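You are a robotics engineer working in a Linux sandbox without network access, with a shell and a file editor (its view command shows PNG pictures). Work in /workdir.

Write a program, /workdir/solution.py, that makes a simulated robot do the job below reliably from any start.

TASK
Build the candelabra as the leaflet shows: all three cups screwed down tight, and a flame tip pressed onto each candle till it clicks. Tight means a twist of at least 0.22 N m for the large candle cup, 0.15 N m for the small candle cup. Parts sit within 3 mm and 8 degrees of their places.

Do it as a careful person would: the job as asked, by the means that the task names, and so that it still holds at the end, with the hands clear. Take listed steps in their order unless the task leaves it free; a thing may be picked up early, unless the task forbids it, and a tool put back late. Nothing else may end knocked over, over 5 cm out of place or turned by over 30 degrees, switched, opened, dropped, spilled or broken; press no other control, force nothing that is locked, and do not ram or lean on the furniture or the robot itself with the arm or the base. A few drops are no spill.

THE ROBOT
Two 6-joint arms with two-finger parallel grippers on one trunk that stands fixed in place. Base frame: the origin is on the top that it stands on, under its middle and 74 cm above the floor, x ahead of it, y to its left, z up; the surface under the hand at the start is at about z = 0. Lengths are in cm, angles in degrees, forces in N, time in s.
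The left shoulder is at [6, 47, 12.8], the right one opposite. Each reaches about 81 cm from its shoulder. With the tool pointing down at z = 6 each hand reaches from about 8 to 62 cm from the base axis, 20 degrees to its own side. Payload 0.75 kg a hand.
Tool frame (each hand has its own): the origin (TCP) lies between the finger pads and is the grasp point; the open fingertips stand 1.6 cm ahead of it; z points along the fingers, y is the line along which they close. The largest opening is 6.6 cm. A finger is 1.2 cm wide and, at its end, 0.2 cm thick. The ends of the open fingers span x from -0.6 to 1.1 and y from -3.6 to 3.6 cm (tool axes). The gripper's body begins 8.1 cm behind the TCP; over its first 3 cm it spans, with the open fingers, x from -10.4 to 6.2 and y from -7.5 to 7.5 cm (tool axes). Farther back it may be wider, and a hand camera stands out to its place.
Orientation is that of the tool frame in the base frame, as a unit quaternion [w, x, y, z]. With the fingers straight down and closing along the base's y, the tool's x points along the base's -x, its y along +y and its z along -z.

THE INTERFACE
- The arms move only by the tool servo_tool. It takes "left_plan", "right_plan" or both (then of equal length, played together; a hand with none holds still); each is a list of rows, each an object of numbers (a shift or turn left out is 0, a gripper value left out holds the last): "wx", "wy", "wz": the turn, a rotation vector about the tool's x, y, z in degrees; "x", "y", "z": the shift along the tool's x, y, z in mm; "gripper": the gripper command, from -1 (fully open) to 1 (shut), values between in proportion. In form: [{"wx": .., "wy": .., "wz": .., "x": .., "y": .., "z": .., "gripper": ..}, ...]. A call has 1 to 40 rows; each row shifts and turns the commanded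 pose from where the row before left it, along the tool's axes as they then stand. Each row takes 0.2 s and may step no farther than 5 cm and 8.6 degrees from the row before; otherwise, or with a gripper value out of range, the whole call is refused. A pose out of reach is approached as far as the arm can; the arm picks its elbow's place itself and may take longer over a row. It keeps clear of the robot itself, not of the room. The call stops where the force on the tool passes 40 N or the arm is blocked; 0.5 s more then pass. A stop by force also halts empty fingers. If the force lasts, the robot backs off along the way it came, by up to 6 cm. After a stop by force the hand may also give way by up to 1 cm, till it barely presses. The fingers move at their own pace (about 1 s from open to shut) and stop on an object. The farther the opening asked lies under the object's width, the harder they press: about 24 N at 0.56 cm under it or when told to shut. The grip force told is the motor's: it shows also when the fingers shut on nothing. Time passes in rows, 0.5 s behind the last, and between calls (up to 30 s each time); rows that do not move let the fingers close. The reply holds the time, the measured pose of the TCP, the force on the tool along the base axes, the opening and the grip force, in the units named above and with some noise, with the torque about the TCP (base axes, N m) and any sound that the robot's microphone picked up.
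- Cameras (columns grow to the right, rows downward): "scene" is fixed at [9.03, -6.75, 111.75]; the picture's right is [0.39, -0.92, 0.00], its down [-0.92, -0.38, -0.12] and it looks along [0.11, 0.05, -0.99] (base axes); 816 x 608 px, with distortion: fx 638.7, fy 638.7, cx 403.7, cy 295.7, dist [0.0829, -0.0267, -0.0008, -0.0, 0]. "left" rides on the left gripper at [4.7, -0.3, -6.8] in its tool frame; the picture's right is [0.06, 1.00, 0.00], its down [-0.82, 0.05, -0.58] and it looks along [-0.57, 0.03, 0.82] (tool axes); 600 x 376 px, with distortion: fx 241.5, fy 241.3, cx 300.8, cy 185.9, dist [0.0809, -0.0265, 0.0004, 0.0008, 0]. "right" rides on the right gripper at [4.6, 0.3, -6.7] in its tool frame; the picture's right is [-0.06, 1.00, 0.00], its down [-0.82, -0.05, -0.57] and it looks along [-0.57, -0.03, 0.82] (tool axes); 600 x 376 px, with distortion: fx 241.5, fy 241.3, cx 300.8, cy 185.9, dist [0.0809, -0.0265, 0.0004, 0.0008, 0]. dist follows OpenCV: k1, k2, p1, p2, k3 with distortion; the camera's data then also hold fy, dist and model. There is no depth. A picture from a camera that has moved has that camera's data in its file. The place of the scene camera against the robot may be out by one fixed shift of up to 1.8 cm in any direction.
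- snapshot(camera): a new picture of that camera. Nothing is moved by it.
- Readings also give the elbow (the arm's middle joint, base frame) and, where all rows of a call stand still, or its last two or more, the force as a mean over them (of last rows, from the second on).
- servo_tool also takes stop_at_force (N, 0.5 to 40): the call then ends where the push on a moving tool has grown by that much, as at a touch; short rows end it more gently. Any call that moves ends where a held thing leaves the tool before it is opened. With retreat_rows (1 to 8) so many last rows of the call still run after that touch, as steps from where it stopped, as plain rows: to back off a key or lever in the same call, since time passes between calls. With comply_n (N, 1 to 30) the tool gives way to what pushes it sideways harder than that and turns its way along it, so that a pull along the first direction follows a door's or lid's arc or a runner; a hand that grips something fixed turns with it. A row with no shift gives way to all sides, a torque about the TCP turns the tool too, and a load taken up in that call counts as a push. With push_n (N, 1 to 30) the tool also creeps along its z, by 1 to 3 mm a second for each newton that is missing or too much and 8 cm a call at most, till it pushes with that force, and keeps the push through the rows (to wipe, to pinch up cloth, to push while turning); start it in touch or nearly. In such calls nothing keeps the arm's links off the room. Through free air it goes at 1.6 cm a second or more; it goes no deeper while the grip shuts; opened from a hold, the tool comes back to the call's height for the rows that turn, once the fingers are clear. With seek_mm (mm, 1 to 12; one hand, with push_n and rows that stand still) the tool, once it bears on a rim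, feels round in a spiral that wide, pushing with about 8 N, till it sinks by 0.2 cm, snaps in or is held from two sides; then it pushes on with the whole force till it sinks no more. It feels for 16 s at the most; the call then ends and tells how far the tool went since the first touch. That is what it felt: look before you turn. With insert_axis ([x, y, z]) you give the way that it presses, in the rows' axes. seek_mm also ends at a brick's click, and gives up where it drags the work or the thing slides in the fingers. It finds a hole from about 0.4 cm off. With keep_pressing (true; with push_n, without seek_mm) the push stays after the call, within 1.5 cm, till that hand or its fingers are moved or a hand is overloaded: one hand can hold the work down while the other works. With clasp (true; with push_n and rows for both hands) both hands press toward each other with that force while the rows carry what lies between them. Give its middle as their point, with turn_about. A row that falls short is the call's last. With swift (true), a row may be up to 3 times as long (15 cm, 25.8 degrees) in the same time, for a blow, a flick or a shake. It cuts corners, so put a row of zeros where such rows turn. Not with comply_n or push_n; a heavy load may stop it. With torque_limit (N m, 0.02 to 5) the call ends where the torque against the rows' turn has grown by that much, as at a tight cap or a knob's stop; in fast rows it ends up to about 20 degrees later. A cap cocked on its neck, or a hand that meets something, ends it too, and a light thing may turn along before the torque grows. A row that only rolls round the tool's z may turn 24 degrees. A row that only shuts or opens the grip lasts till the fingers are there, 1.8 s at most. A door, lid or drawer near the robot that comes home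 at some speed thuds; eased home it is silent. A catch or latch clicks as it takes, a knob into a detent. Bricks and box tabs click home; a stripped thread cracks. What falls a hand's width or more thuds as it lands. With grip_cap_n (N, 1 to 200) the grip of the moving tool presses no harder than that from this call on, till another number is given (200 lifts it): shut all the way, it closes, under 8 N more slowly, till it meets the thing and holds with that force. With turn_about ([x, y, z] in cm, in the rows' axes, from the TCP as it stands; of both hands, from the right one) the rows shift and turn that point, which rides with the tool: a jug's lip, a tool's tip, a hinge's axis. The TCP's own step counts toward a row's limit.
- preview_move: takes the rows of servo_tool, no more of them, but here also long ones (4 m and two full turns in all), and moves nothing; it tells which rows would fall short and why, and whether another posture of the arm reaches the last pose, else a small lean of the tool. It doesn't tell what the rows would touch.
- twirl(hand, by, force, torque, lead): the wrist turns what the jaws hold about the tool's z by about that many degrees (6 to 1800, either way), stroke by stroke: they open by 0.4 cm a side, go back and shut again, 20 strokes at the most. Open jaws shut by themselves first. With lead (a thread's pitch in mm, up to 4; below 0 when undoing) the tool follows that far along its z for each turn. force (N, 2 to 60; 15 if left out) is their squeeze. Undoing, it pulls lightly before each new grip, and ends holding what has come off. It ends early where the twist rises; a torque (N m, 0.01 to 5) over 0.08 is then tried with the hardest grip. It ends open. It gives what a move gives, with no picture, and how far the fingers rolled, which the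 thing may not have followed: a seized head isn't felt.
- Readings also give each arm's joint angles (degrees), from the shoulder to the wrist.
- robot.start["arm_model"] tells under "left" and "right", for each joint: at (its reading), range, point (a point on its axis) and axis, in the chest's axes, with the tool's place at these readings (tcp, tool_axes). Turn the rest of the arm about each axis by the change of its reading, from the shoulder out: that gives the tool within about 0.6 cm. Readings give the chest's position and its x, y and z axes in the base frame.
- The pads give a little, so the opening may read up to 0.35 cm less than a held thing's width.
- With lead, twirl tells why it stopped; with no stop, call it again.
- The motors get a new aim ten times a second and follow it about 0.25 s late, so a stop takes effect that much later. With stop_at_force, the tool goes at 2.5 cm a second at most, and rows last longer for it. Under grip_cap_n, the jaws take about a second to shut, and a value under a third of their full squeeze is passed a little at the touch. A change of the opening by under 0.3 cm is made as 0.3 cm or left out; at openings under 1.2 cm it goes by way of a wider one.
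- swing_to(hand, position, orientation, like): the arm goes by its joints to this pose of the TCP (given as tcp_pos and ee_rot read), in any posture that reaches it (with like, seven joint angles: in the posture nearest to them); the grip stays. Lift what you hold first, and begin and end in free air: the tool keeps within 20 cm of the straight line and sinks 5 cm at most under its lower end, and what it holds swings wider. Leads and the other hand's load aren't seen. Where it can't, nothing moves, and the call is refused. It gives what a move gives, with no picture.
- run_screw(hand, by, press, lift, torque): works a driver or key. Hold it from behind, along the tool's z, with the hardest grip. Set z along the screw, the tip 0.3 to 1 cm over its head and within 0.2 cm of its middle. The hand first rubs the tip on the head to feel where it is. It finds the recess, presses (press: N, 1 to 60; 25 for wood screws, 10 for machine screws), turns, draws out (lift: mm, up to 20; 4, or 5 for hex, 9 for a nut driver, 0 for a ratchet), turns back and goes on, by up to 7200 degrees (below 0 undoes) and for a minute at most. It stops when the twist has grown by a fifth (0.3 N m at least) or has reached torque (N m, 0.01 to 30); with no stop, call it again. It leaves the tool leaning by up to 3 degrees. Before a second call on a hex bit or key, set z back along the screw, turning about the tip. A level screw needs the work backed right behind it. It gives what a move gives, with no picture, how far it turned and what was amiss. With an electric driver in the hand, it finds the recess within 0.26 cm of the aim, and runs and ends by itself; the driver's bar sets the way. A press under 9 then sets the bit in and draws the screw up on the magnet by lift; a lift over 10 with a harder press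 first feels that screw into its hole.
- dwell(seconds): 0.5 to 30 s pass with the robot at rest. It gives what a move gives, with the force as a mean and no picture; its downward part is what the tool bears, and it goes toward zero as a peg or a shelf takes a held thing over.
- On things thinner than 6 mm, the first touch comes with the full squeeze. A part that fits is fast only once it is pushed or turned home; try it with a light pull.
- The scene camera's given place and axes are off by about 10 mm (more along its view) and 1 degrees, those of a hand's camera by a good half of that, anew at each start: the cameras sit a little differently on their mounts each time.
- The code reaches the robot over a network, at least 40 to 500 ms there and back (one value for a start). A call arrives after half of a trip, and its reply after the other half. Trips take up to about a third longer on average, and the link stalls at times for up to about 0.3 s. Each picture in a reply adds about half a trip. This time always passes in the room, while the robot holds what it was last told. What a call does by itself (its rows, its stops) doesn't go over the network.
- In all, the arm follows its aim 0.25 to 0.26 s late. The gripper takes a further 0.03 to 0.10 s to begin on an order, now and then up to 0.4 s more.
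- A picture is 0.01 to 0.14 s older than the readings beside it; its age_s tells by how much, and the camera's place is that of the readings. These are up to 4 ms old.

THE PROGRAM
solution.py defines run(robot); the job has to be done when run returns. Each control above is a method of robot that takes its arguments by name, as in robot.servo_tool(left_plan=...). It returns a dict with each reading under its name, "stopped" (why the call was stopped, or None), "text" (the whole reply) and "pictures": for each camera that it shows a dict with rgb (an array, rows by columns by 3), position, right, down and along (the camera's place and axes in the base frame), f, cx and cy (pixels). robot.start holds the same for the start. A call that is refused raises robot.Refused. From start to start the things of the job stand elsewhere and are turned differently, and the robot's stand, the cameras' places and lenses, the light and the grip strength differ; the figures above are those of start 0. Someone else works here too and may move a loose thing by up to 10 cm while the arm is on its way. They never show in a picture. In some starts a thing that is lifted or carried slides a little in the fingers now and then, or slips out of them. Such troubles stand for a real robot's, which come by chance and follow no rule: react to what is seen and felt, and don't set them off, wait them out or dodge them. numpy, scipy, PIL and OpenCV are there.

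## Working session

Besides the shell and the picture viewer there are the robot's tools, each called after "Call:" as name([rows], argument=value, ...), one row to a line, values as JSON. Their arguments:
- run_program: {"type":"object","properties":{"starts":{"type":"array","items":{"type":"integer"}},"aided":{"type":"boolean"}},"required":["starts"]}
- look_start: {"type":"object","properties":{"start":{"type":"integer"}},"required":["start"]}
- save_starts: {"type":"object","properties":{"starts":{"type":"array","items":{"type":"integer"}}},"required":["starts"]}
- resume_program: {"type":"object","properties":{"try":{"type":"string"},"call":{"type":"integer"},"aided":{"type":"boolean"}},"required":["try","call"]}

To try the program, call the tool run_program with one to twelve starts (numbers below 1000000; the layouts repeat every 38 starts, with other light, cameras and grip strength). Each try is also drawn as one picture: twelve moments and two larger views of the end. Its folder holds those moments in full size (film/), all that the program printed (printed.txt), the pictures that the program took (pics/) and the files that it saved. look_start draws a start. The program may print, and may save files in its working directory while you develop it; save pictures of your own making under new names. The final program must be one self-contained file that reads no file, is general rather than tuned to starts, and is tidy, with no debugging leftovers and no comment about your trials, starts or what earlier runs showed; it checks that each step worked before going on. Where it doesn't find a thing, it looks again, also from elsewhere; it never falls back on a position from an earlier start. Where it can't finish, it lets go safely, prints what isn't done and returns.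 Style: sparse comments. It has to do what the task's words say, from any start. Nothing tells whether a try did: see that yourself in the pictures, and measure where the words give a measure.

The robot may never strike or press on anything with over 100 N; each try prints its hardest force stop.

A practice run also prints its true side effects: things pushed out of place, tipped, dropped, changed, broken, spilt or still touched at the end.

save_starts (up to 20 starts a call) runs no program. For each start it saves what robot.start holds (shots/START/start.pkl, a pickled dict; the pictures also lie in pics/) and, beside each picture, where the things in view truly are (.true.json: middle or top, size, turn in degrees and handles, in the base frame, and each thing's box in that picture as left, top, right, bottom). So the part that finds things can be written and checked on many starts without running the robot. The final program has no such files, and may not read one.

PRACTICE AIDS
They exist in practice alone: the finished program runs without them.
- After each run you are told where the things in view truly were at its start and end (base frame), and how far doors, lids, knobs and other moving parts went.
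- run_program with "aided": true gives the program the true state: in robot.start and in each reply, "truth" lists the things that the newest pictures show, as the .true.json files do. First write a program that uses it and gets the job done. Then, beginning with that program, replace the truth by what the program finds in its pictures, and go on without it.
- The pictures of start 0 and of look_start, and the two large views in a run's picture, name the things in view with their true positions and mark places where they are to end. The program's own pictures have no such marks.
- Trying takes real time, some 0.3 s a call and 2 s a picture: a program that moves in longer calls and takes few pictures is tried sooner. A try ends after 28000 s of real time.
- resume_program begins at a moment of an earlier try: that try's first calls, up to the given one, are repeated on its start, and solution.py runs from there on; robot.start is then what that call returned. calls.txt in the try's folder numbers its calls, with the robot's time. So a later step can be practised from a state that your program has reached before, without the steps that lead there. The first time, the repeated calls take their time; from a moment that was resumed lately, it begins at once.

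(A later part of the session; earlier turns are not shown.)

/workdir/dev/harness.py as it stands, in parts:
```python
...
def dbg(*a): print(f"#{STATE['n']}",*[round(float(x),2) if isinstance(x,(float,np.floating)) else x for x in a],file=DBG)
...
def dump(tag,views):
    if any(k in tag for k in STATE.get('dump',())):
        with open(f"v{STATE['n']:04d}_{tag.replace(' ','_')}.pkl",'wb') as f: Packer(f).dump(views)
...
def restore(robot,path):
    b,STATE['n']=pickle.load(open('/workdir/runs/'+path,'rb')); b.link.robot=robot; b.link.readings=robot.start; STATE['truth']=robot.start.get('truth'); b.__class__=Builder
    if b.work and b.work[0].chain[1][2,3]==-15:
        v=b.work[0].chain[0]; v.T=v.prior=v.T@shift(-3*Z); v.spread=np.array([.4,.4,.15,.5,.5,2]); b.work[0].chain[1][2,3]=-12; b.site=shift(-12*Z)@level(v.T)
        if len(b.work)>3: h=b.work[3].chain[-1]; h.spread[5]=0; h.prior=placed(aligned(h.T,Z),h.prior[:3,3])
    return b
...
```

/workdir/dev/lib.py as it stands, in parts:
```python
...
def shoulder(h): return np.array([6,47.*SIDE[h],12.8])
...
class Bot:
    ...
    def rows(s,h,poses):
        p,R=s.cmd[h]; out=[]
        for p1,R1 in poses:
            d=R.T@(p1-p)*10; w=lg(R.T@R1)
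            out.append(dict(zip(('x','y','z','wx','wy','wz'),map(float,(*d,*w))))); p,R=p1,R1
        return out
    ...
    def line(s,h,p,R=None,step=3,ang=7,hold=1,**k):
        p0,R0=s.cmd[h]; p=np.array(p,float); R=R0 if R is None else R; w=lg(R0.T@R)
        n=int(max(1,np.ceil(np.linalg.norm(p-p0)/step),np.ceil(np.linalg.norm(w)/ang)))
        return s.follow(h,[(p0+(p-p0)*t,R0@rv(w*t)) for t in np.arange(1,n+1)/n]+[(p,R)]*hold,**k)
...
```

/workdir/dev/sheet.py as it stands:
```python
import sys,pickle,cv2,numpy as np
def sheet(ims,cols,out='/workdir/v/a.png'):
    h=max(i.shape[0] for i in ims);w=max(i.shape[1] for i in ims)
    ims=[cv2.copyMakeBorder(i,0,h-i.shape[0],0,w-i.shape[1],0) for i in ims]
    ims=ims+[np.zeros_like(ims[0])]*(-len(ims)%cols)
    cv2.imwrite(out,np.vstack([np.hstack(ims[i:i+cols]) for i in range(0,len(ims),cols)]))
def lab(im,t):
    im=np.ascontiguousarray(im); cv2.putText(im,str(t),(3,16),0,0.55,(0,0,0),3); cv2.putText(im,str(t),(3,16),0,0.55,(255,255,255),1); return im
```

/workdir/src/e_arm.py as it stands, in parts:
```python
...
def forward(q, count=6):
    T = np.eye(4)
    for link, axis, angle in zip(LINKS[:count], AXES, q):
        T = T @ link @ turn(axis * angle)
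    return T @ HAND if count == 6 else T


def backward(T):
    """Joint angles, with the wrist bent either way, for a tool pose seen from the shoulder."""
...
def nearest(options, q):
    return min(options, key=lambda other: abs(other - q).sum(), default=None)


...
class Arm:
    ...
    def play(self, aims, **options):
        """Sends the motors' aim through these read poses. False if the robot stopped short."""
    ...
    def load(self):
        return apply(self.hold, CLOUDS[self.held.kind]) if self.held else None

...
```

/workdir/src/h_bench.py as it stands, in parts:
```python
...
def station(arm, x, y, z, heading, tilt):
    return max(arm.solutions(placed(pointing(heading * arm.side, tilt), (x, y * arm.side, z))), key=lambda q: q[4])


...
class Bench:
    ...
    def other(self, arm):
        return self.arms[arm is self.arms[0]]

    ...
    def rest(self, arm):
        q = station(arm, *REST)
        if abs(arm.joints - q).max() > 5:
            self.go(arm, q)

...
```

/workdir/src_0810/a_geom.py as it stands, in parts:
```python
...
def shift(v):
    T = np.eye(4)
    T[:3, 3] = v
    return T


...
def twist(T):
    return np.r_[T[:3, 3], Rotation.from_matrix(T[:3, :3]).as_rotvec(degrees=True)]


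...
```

View /workdir/v/a.png

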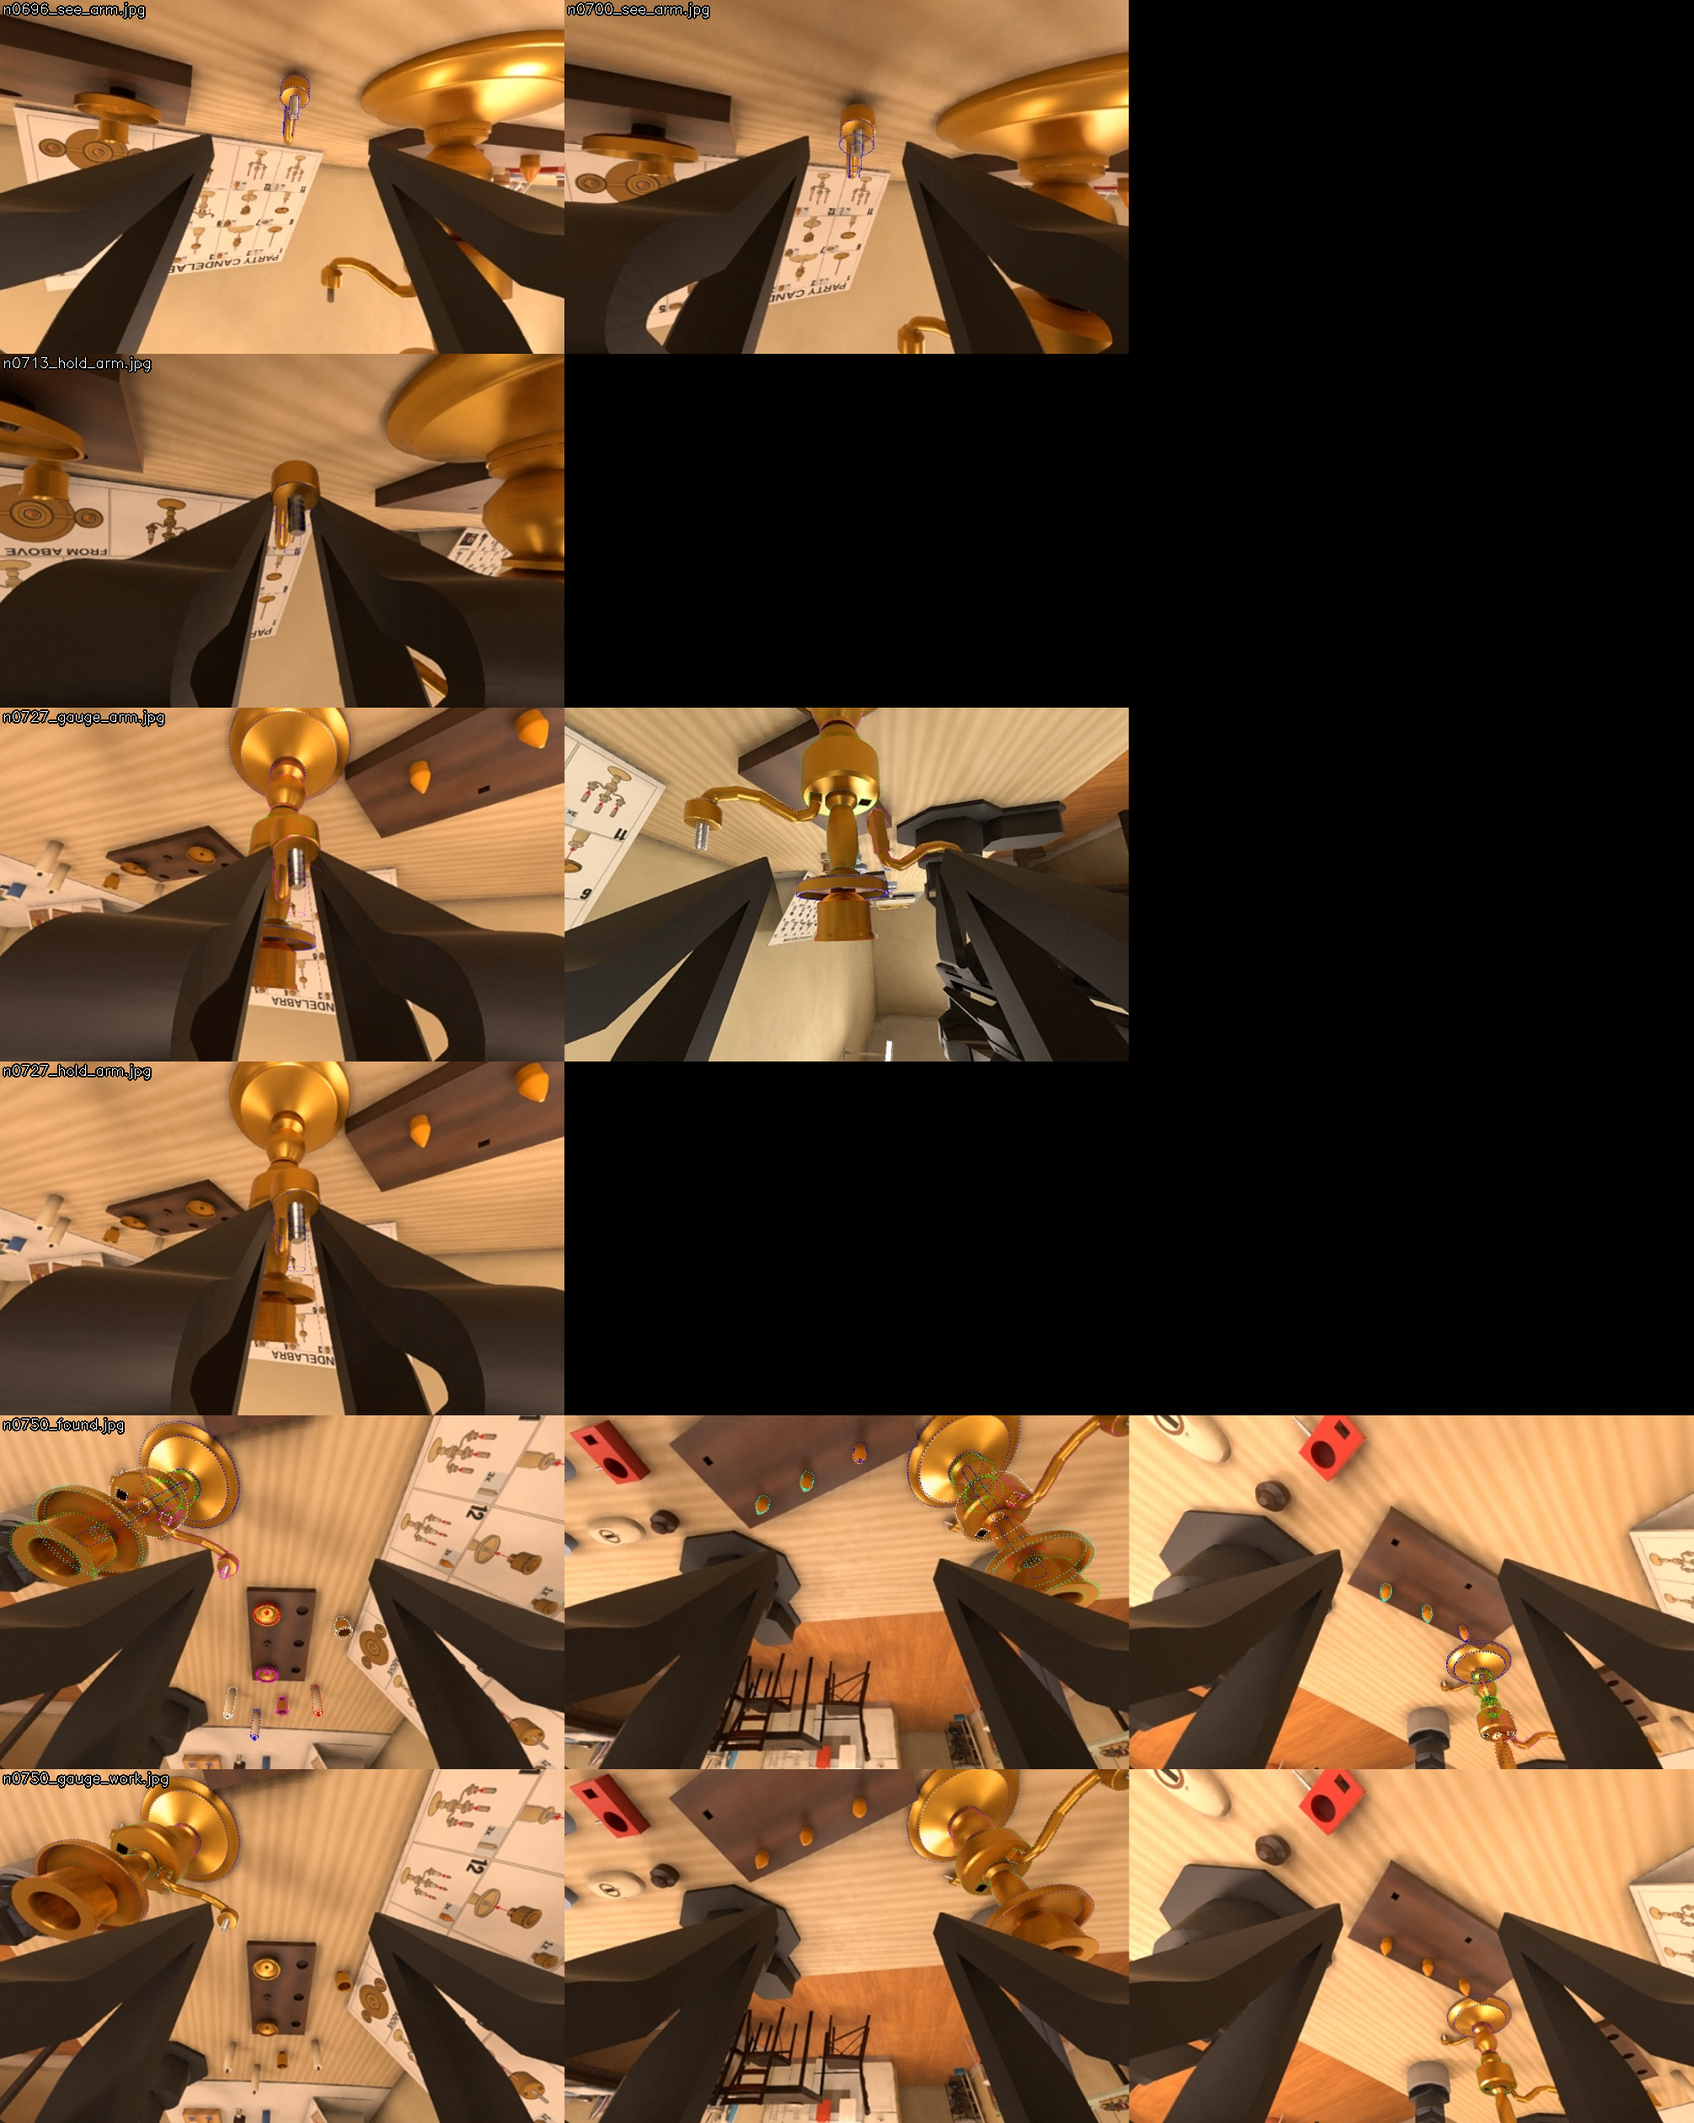

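```bash
cd /workdir; cat > solution.py <<'E'
import sys; sys.path.insert(0,'/workdir/dev')
from harness import *
def run(robot):
    try:
        STATE.update(keep=False); b=restore(robot,'035_start14/ck_6.pkl'); out=[]
        dice=np.random.default_rng(1)
        for arm,view in ((b.arms[0],(33,29,26,-60,60)),(b.arms[1],(30,12,28,-75,0))):
            b.rest(b.other(arm)); q0=station(arm,*view); b.go(arm,q0); rows=[]
            a=nearest(backward(inv(arm.shoulder)@arm.aim),arm.joints); a0=q0+sag(q0)
            v=np.zeros(6)
            for k in range(70):
                v=0.5*v+dice.normal(size=6)*FRICTION*0.7*(1 if k%10<7 else .15)-0.1*(a-a0); a=a+v
                arm.play([arm.shoulder@forward(a)])
                rows.append((a.copy(),nearest(backward(inv(arm.shoulder)@arm.read),arm.joints),arm.joints,arm.read))
            out.append(rows)
        pickle.dump(out,open('walk.pkl','wb'))
    except Exception: dbg(traceback.format_exc()); print('failed')
E
```

```text
(no output)
```

Call:
resume_program(try="035_start14", call=597)

```text
start 14: the program ran to its end; ended at 1060 s after 144 calls; force stops 0; side effects: none; picture: runs/040_start14/film.png
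truly, at the start (base frame, cm): candelabra foot middle [17.0, -17.0, 9.9], turned 1.0 degrees; vase column middle [14.1, -3.0, 2.4], turned -129.0 degrees; column bead middle [19.3, -31.5, 1.0], turned -48.0 degrees; arm hub middle [14.4, 8.6, 1.4], turned 112.0 degrees; upper column middle [34.8, 8.3, 2.8], turned 10.0 degrees; large drip pan middle [31.4, -18.5, 2.6], turned -88.0 degrees; candle arm middle [42.6, 7.1, 0.7], turned -82.0 degrees; small drip pan middle [31.7, -27.0, 2.6], turned -88.0 degrees; candle arm middle [27.2, 0.8, 1.5], turned -155.0 degrees; small drip pan middle [31.1, -10.0, 2.6], turned -88.0 degrees; battery candle middle [43.5, -34.9, 3.4], turned 134.0 degrees; battery candle middle [23.4, -37.4, 3.4], turned 114.0 degrees; battery candle middle [29.5, -47.1, 3.4], turned 12.0 degrees; large candle cup middle [3.6, 30.0, 1.7], turned -69.0 degrees; small candle cup middle [35.9, -40.5, 1.7], turned -82.0 degrees; small candle cup middle [45.1, -12.7, 1.7], turned 12.0 degrees
truly, at the end (base frame, cm): candelabra foot middle [20.6, 9.6, 9.9], turned 4.0 degrees; vase column middle [20.6, 9.6, 5.4], turned 157.0 degrees; column bead middle [20.6, 9.7, 8.8], turned 85.0 degrees; arm hub middle [20.6, 9.7, 11.2], turned -28.0 degrees; upper column middle [20.5, 9.7, 15.4], turned 72.0 degrees; large drip pan middle [20.7, 9.6, 18.7], turned 1.0 degrees; candle arm middle [42.6, 7.1, 0.7], turned -82.0 degrees; small drip pan middle [31.7, -27.1, 2.6], turned -88.0 degrees; candle arm middle [27.2, 0.8, 1.5], turned -155.0 degrees; small drip pan middle [31.0, -10.2, 2.6], turned -88.0 degrees; battery candle middle [43.5, -34.9, 3.4], turned 134.0 degrees; battery candle middle [23.4, -37.4, 3.4], turned 114.0 degrees; battery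 candle middle [29.5, -47.1, 3.4], turned 12.0 degrees; large candle cup middle [20.6, 9.6, 20.3], turned -91.0 degrees; small candle cup middle [35.9, -40.5, 1.7], turned -82.0 degrees; small candle cup middle [45.1, -12.7, 1.7], turned 12.0 degrees
```

```bash
cd /workdir; cat > /tmp/z.py <<'E'
import sys; sys.path.insert(0,'/workdir/dev')
from core import *
out=pickle.load(open('/workdir/runs/040_start14/walk.pkl','rb'))
ims=[]
for rows in out:
    A=np.array([r[0] for r in rows]); Q=np.array([r[1] for r in rows]); J=np.array([r[2] for r in rows])
    print('ik-joints',(Q-J).mean(0),(Q-J).std(0))
    for j in range(6):
        lead=(A-Q)[1:,j]; d=np.diff(Q[:,j]); up=d>.08; dn=d<-.08
        print(j,'up %.2f+-%.2f (%d) dn %.2f+-%.2f (%d) width %.2f'%(lead[up].mean(),lead[up].std(),up.sum(),lead[dn].mean(),lead[dn].std(),dn.sum(),lead[up].mean()-lead[dn].mean()))
        im=np.full((300,300,3),255,np.uint8); F=FRICTION[j]; m=lead.mean()
        cv2.line(im,(150,0),(150,300),(200,200,200)); cv2.line(im,(0,150),(300,150),(200,200,200))
        for x,y in zip(d,lead-m): cv2.circle(im,(int(150+x/F*70),int(150-y/F*80)),2,(0,0,200),-1)
        ims.append(im)
sheet(ims,6)
E
python /tmp/z.py
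```

```text
ik-joints [ 0.06 -0.12  0.1  -0.05  0.04 -0.  ] [0.06 0.06 0.05 0.09 0.08 0.1 ]
0 up -0.28+-0.25 (17) dn -0.38+-0.25 (14) width 0.10
1 up 0.46+-0.18 (31) dn 0.09+-0.24 (20) width 0.36
2 up -0.63+-0.24 (14) dn -1.35+-0.27 (14) width 0.72
3 up -0.44+-0.30 (26) dn -0.35+-0.21 (26) width -0.09
4 up -0.11+-0.19 (28) dn 0.04+-0.16 (25) width -0.15
5 up 0.43+-0.30 (25) dn 0.39+-0.34 (25) width 0.04
ik-joints [-0.01 -0.11  0.09  0.01 -0.02  0.04] [0.04 0.05 0.08 0.06 0.07 0.05]
0 up 0.30+-0.18 (10) dn -0.26+-0.19 (10) width 0.57
1 up -0.58+-0.45 (22) dn -1.46+-0.40 (17) width 0.87
2 up -0.76+-0.30 (19) dn -1.01+-0.36 (26) width 0.25
3 up -0.01+-0.13 (21) dn -0.06+-0.12 (24) width 0.05
4 up 0.07+-0.20 (28) dn 0.23+-0.22 (23) width -0.16
5 up 0.12+-0.22 (24) dn -0.37+-0.17 (18) width 0.49
```

View /workdir/v/a.png

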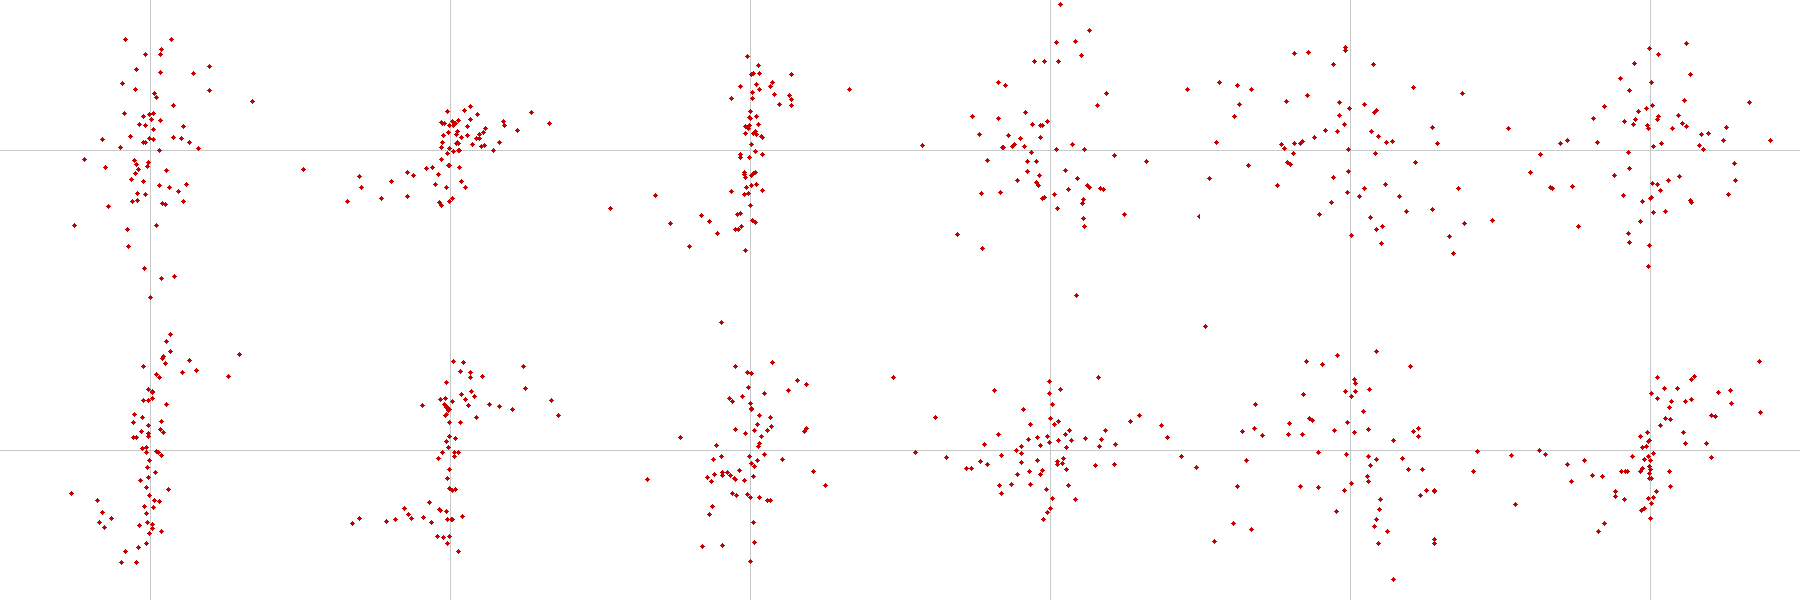

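```bash
cd /workdir; cat > /tmp/z.py <<'E'
import sys; sys.path.insert(0,'/workdir/dev')
from core import *
out=pickle.load(open('/workdir/runs/040_start14/walk.pkl','rb'))
ims=[]
for j in range(6):
  for rows in out:
    A=np.array([r[0] for r in rows]); Q=np.array([r[1] for r in rows]); J=np.array([r[2] for r in rows])
    im=np.full((210,860,3),255,np.uint8); s=90/abs(A[:,j]-A[:,j].mean()).max()
    for D,c in ((A,(0,0,220)),(J,(0,160,0)),(Q,(200,0,0))):
        P=np.column_stack([10+12*np.arange(len(D)),105-s*(D[:,j]-D[:,j].mean())]).astype(np.int32); cv2.polylines(im,[P],False,c,1,cv2.LINE_AA)
    cv2.line(im,(3,200),(3,int(200-s*.5)),(0,0,0),2); ims.append(im)
sheet(ims,2)
E
python /tmp/z.py
```

```text
(no output)
```

View /workdir/v/a.png

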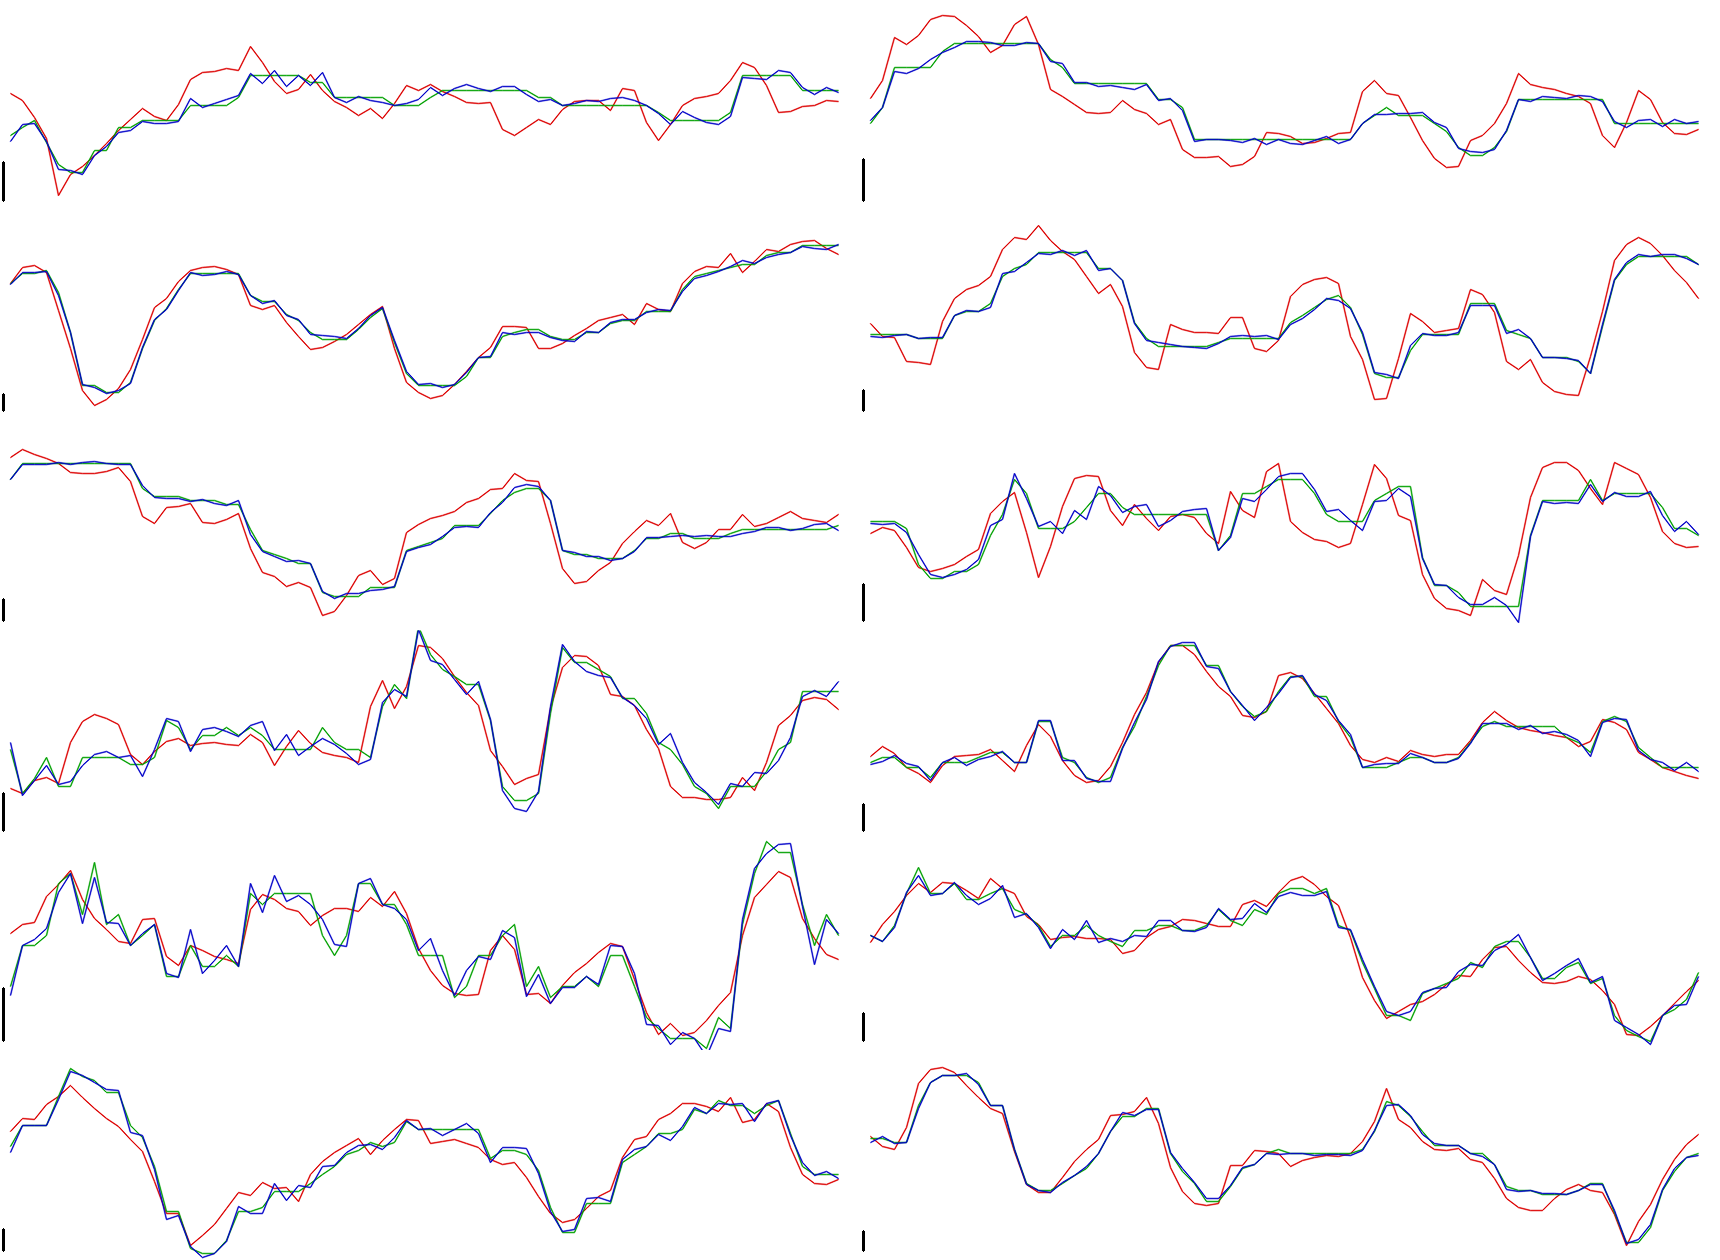

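```bash
cd /workdir; cat > /tmp/z.py <<'E'
import sys; sys.path.insert(0,'/workdir/dev')
from core import *
out=pickle.load(open('/workdir/runs/040_start14/walk.pkl','rb'))
for rows,side in zip(out,(1,-1)):
    A=np.array([r[0] for r in rows]); Q=np.array([r[1] for r in rows]); J=np.array([r[2] for r in rows]); print(J[0])
    L=A-J; L-=L.mean(0); dA=np.diff(A,axis=0,prepend=A[:1]); 
    for j in (3,4,5):
        for name,M in (('lag',L[:,:3]),('lag+dA',np.c_[L[:,:3],dA]),('lag+A',np.c_[L[:,:3],A-A.mean(0)])):
            c=np.linalg.lstsq(M,L[:,j],rcond=None)[0]; print(j,name,c,L[:,j].std().round(2),(L[:,j]-M@c).std().round(2))
    E=np.array([twist(inv(shift((6,47*side,12.8))@forward(j))@r[3]) for j,r in zip(J,rows)]); print('read-FK',E.mean(0),E.std(0))
    M=L[:,:3]; c=np.linalg.lstsq(M,E-E.mean(0),rcond=None)[0]; print(c, (E-E.mean(0)-M@c).std(0))
    P=np.array([(shift((6,47*side,12.8))@forward(a))[:3,3]-r[3][:3,3] for a,r in zip(A,rows)]); print('pos lag std',P.std(0))
E
python /tmp/z.py
```

```text
[-10.8 -32.6 132.5 -56.6  50.9  75.7]
3 lag [-0.29 -0.18 -0.08] 0.26 0.24
3 lag+dA [-0.41 -0.13 -0.18  0.32  0.02  0.27  0.37  0.07 -0.06] 0.26 0.2
3 lag+A [-0.32 -0.03 -0.24  0.06 -0.02  0.1   0.12  0.16  0.07] 0.26 0.21
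4 lag [ 0.3   0.25 -0.05] 0.21 0.17
4 lag+dA [ 0.37  0.42 -0.05 -0.3  -0.13 -0.03  0.01  0.02  0.03] 0.21 0.16
4 lag+A [ 0.63  0.26  0.13 -0.41 -0.01 -0.1  -0.08  0.03 -0.05] 0.21 0.15
5 lag [ 0.53  0.17 -0.09] 0.36 0.32
5 lag+dA [ 0.56  0.37  0.   -0.48 -0.13 -0.23 -0.04 -0.02  0.46] 0.36 0.24
5 lag+A [ 0.77 -0.04  0.22 -0.3   0.07 -0.23 -0.1  -0.04 -0.08] 0.36 0.26
read-FK [ 0.02 -0.03 -0.04 -0.01 -0.04 -0.05] [0.02 0.02 0.02 0.06 0.05 0.06]
[[ 0.    0.02 -0.    0.01  0.06  0.01]
 [ 0.01 -0.    0.01  0.04 -0.01 -0.03]
 [ 0.    0.01  0.01  0.01 -0.   -0.05]] [0.02 0.02 0.02 0.06 0.05 0.06]
pos lag std [0.14 0.11 0.32]
[ 57.   14.8  60.4  -1.5 102.9 -15.6]
3 lag [ 0.09 -0.02 -0.07] 0.14 0.14
3 lag+dA [ 0.08  0.05  0.02  0.08 -0.07 -0.06  0.39 -0.01  0.02] 0.14 0.1
3 lag+A [ 0.05  0.01 -0.06  0.05 -0.02 -0.01  0.07 -0.06  0.06] 0.14 0.13
4 lag [ 0.05  0.16 -0.12] 0.19 0.15
4 lag+dA [ 0.09  0.16 -0.2   0.01 -0.03  0.16 -0.08  0.32 -0.04] 0.19 0.13
4 lag+A [ 0.13  0.14 -0.14 -0.09  0.01  0.08 -0.05  0.06  0.01] 0.19 0.14
5 lag [ 0.   -0.19 -0.04] 0.3 0.29
5 lag+dA [-0.13  0.05  0.07  0.34 -0.03 -0.15  0.06 -0.03  0.54] 0.3 0.19
5 lag+A [ 0.2  -0.26 -0.05 -0.25  0.12  0.19 -0.18  0.04  0.1 ] 0.3 0.21
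read-FK [ 0.04  0.01 -0.04  0.01 -0.05  0.05] [0.02 0.02 0.02 0.05 0.06 0.06]
[[-0.01  0.01 -0.01  0.01 -0.04 -0.06]
 [ 0.    0.    0.01  0.01  0.01  0.01]
 [-0.    0.    0.01  0.01  0.04  0.01]] [0.02 0.02 0.02 0.05 0.06 0.06]
pos lag std [0.22 0.17 0.39]
```

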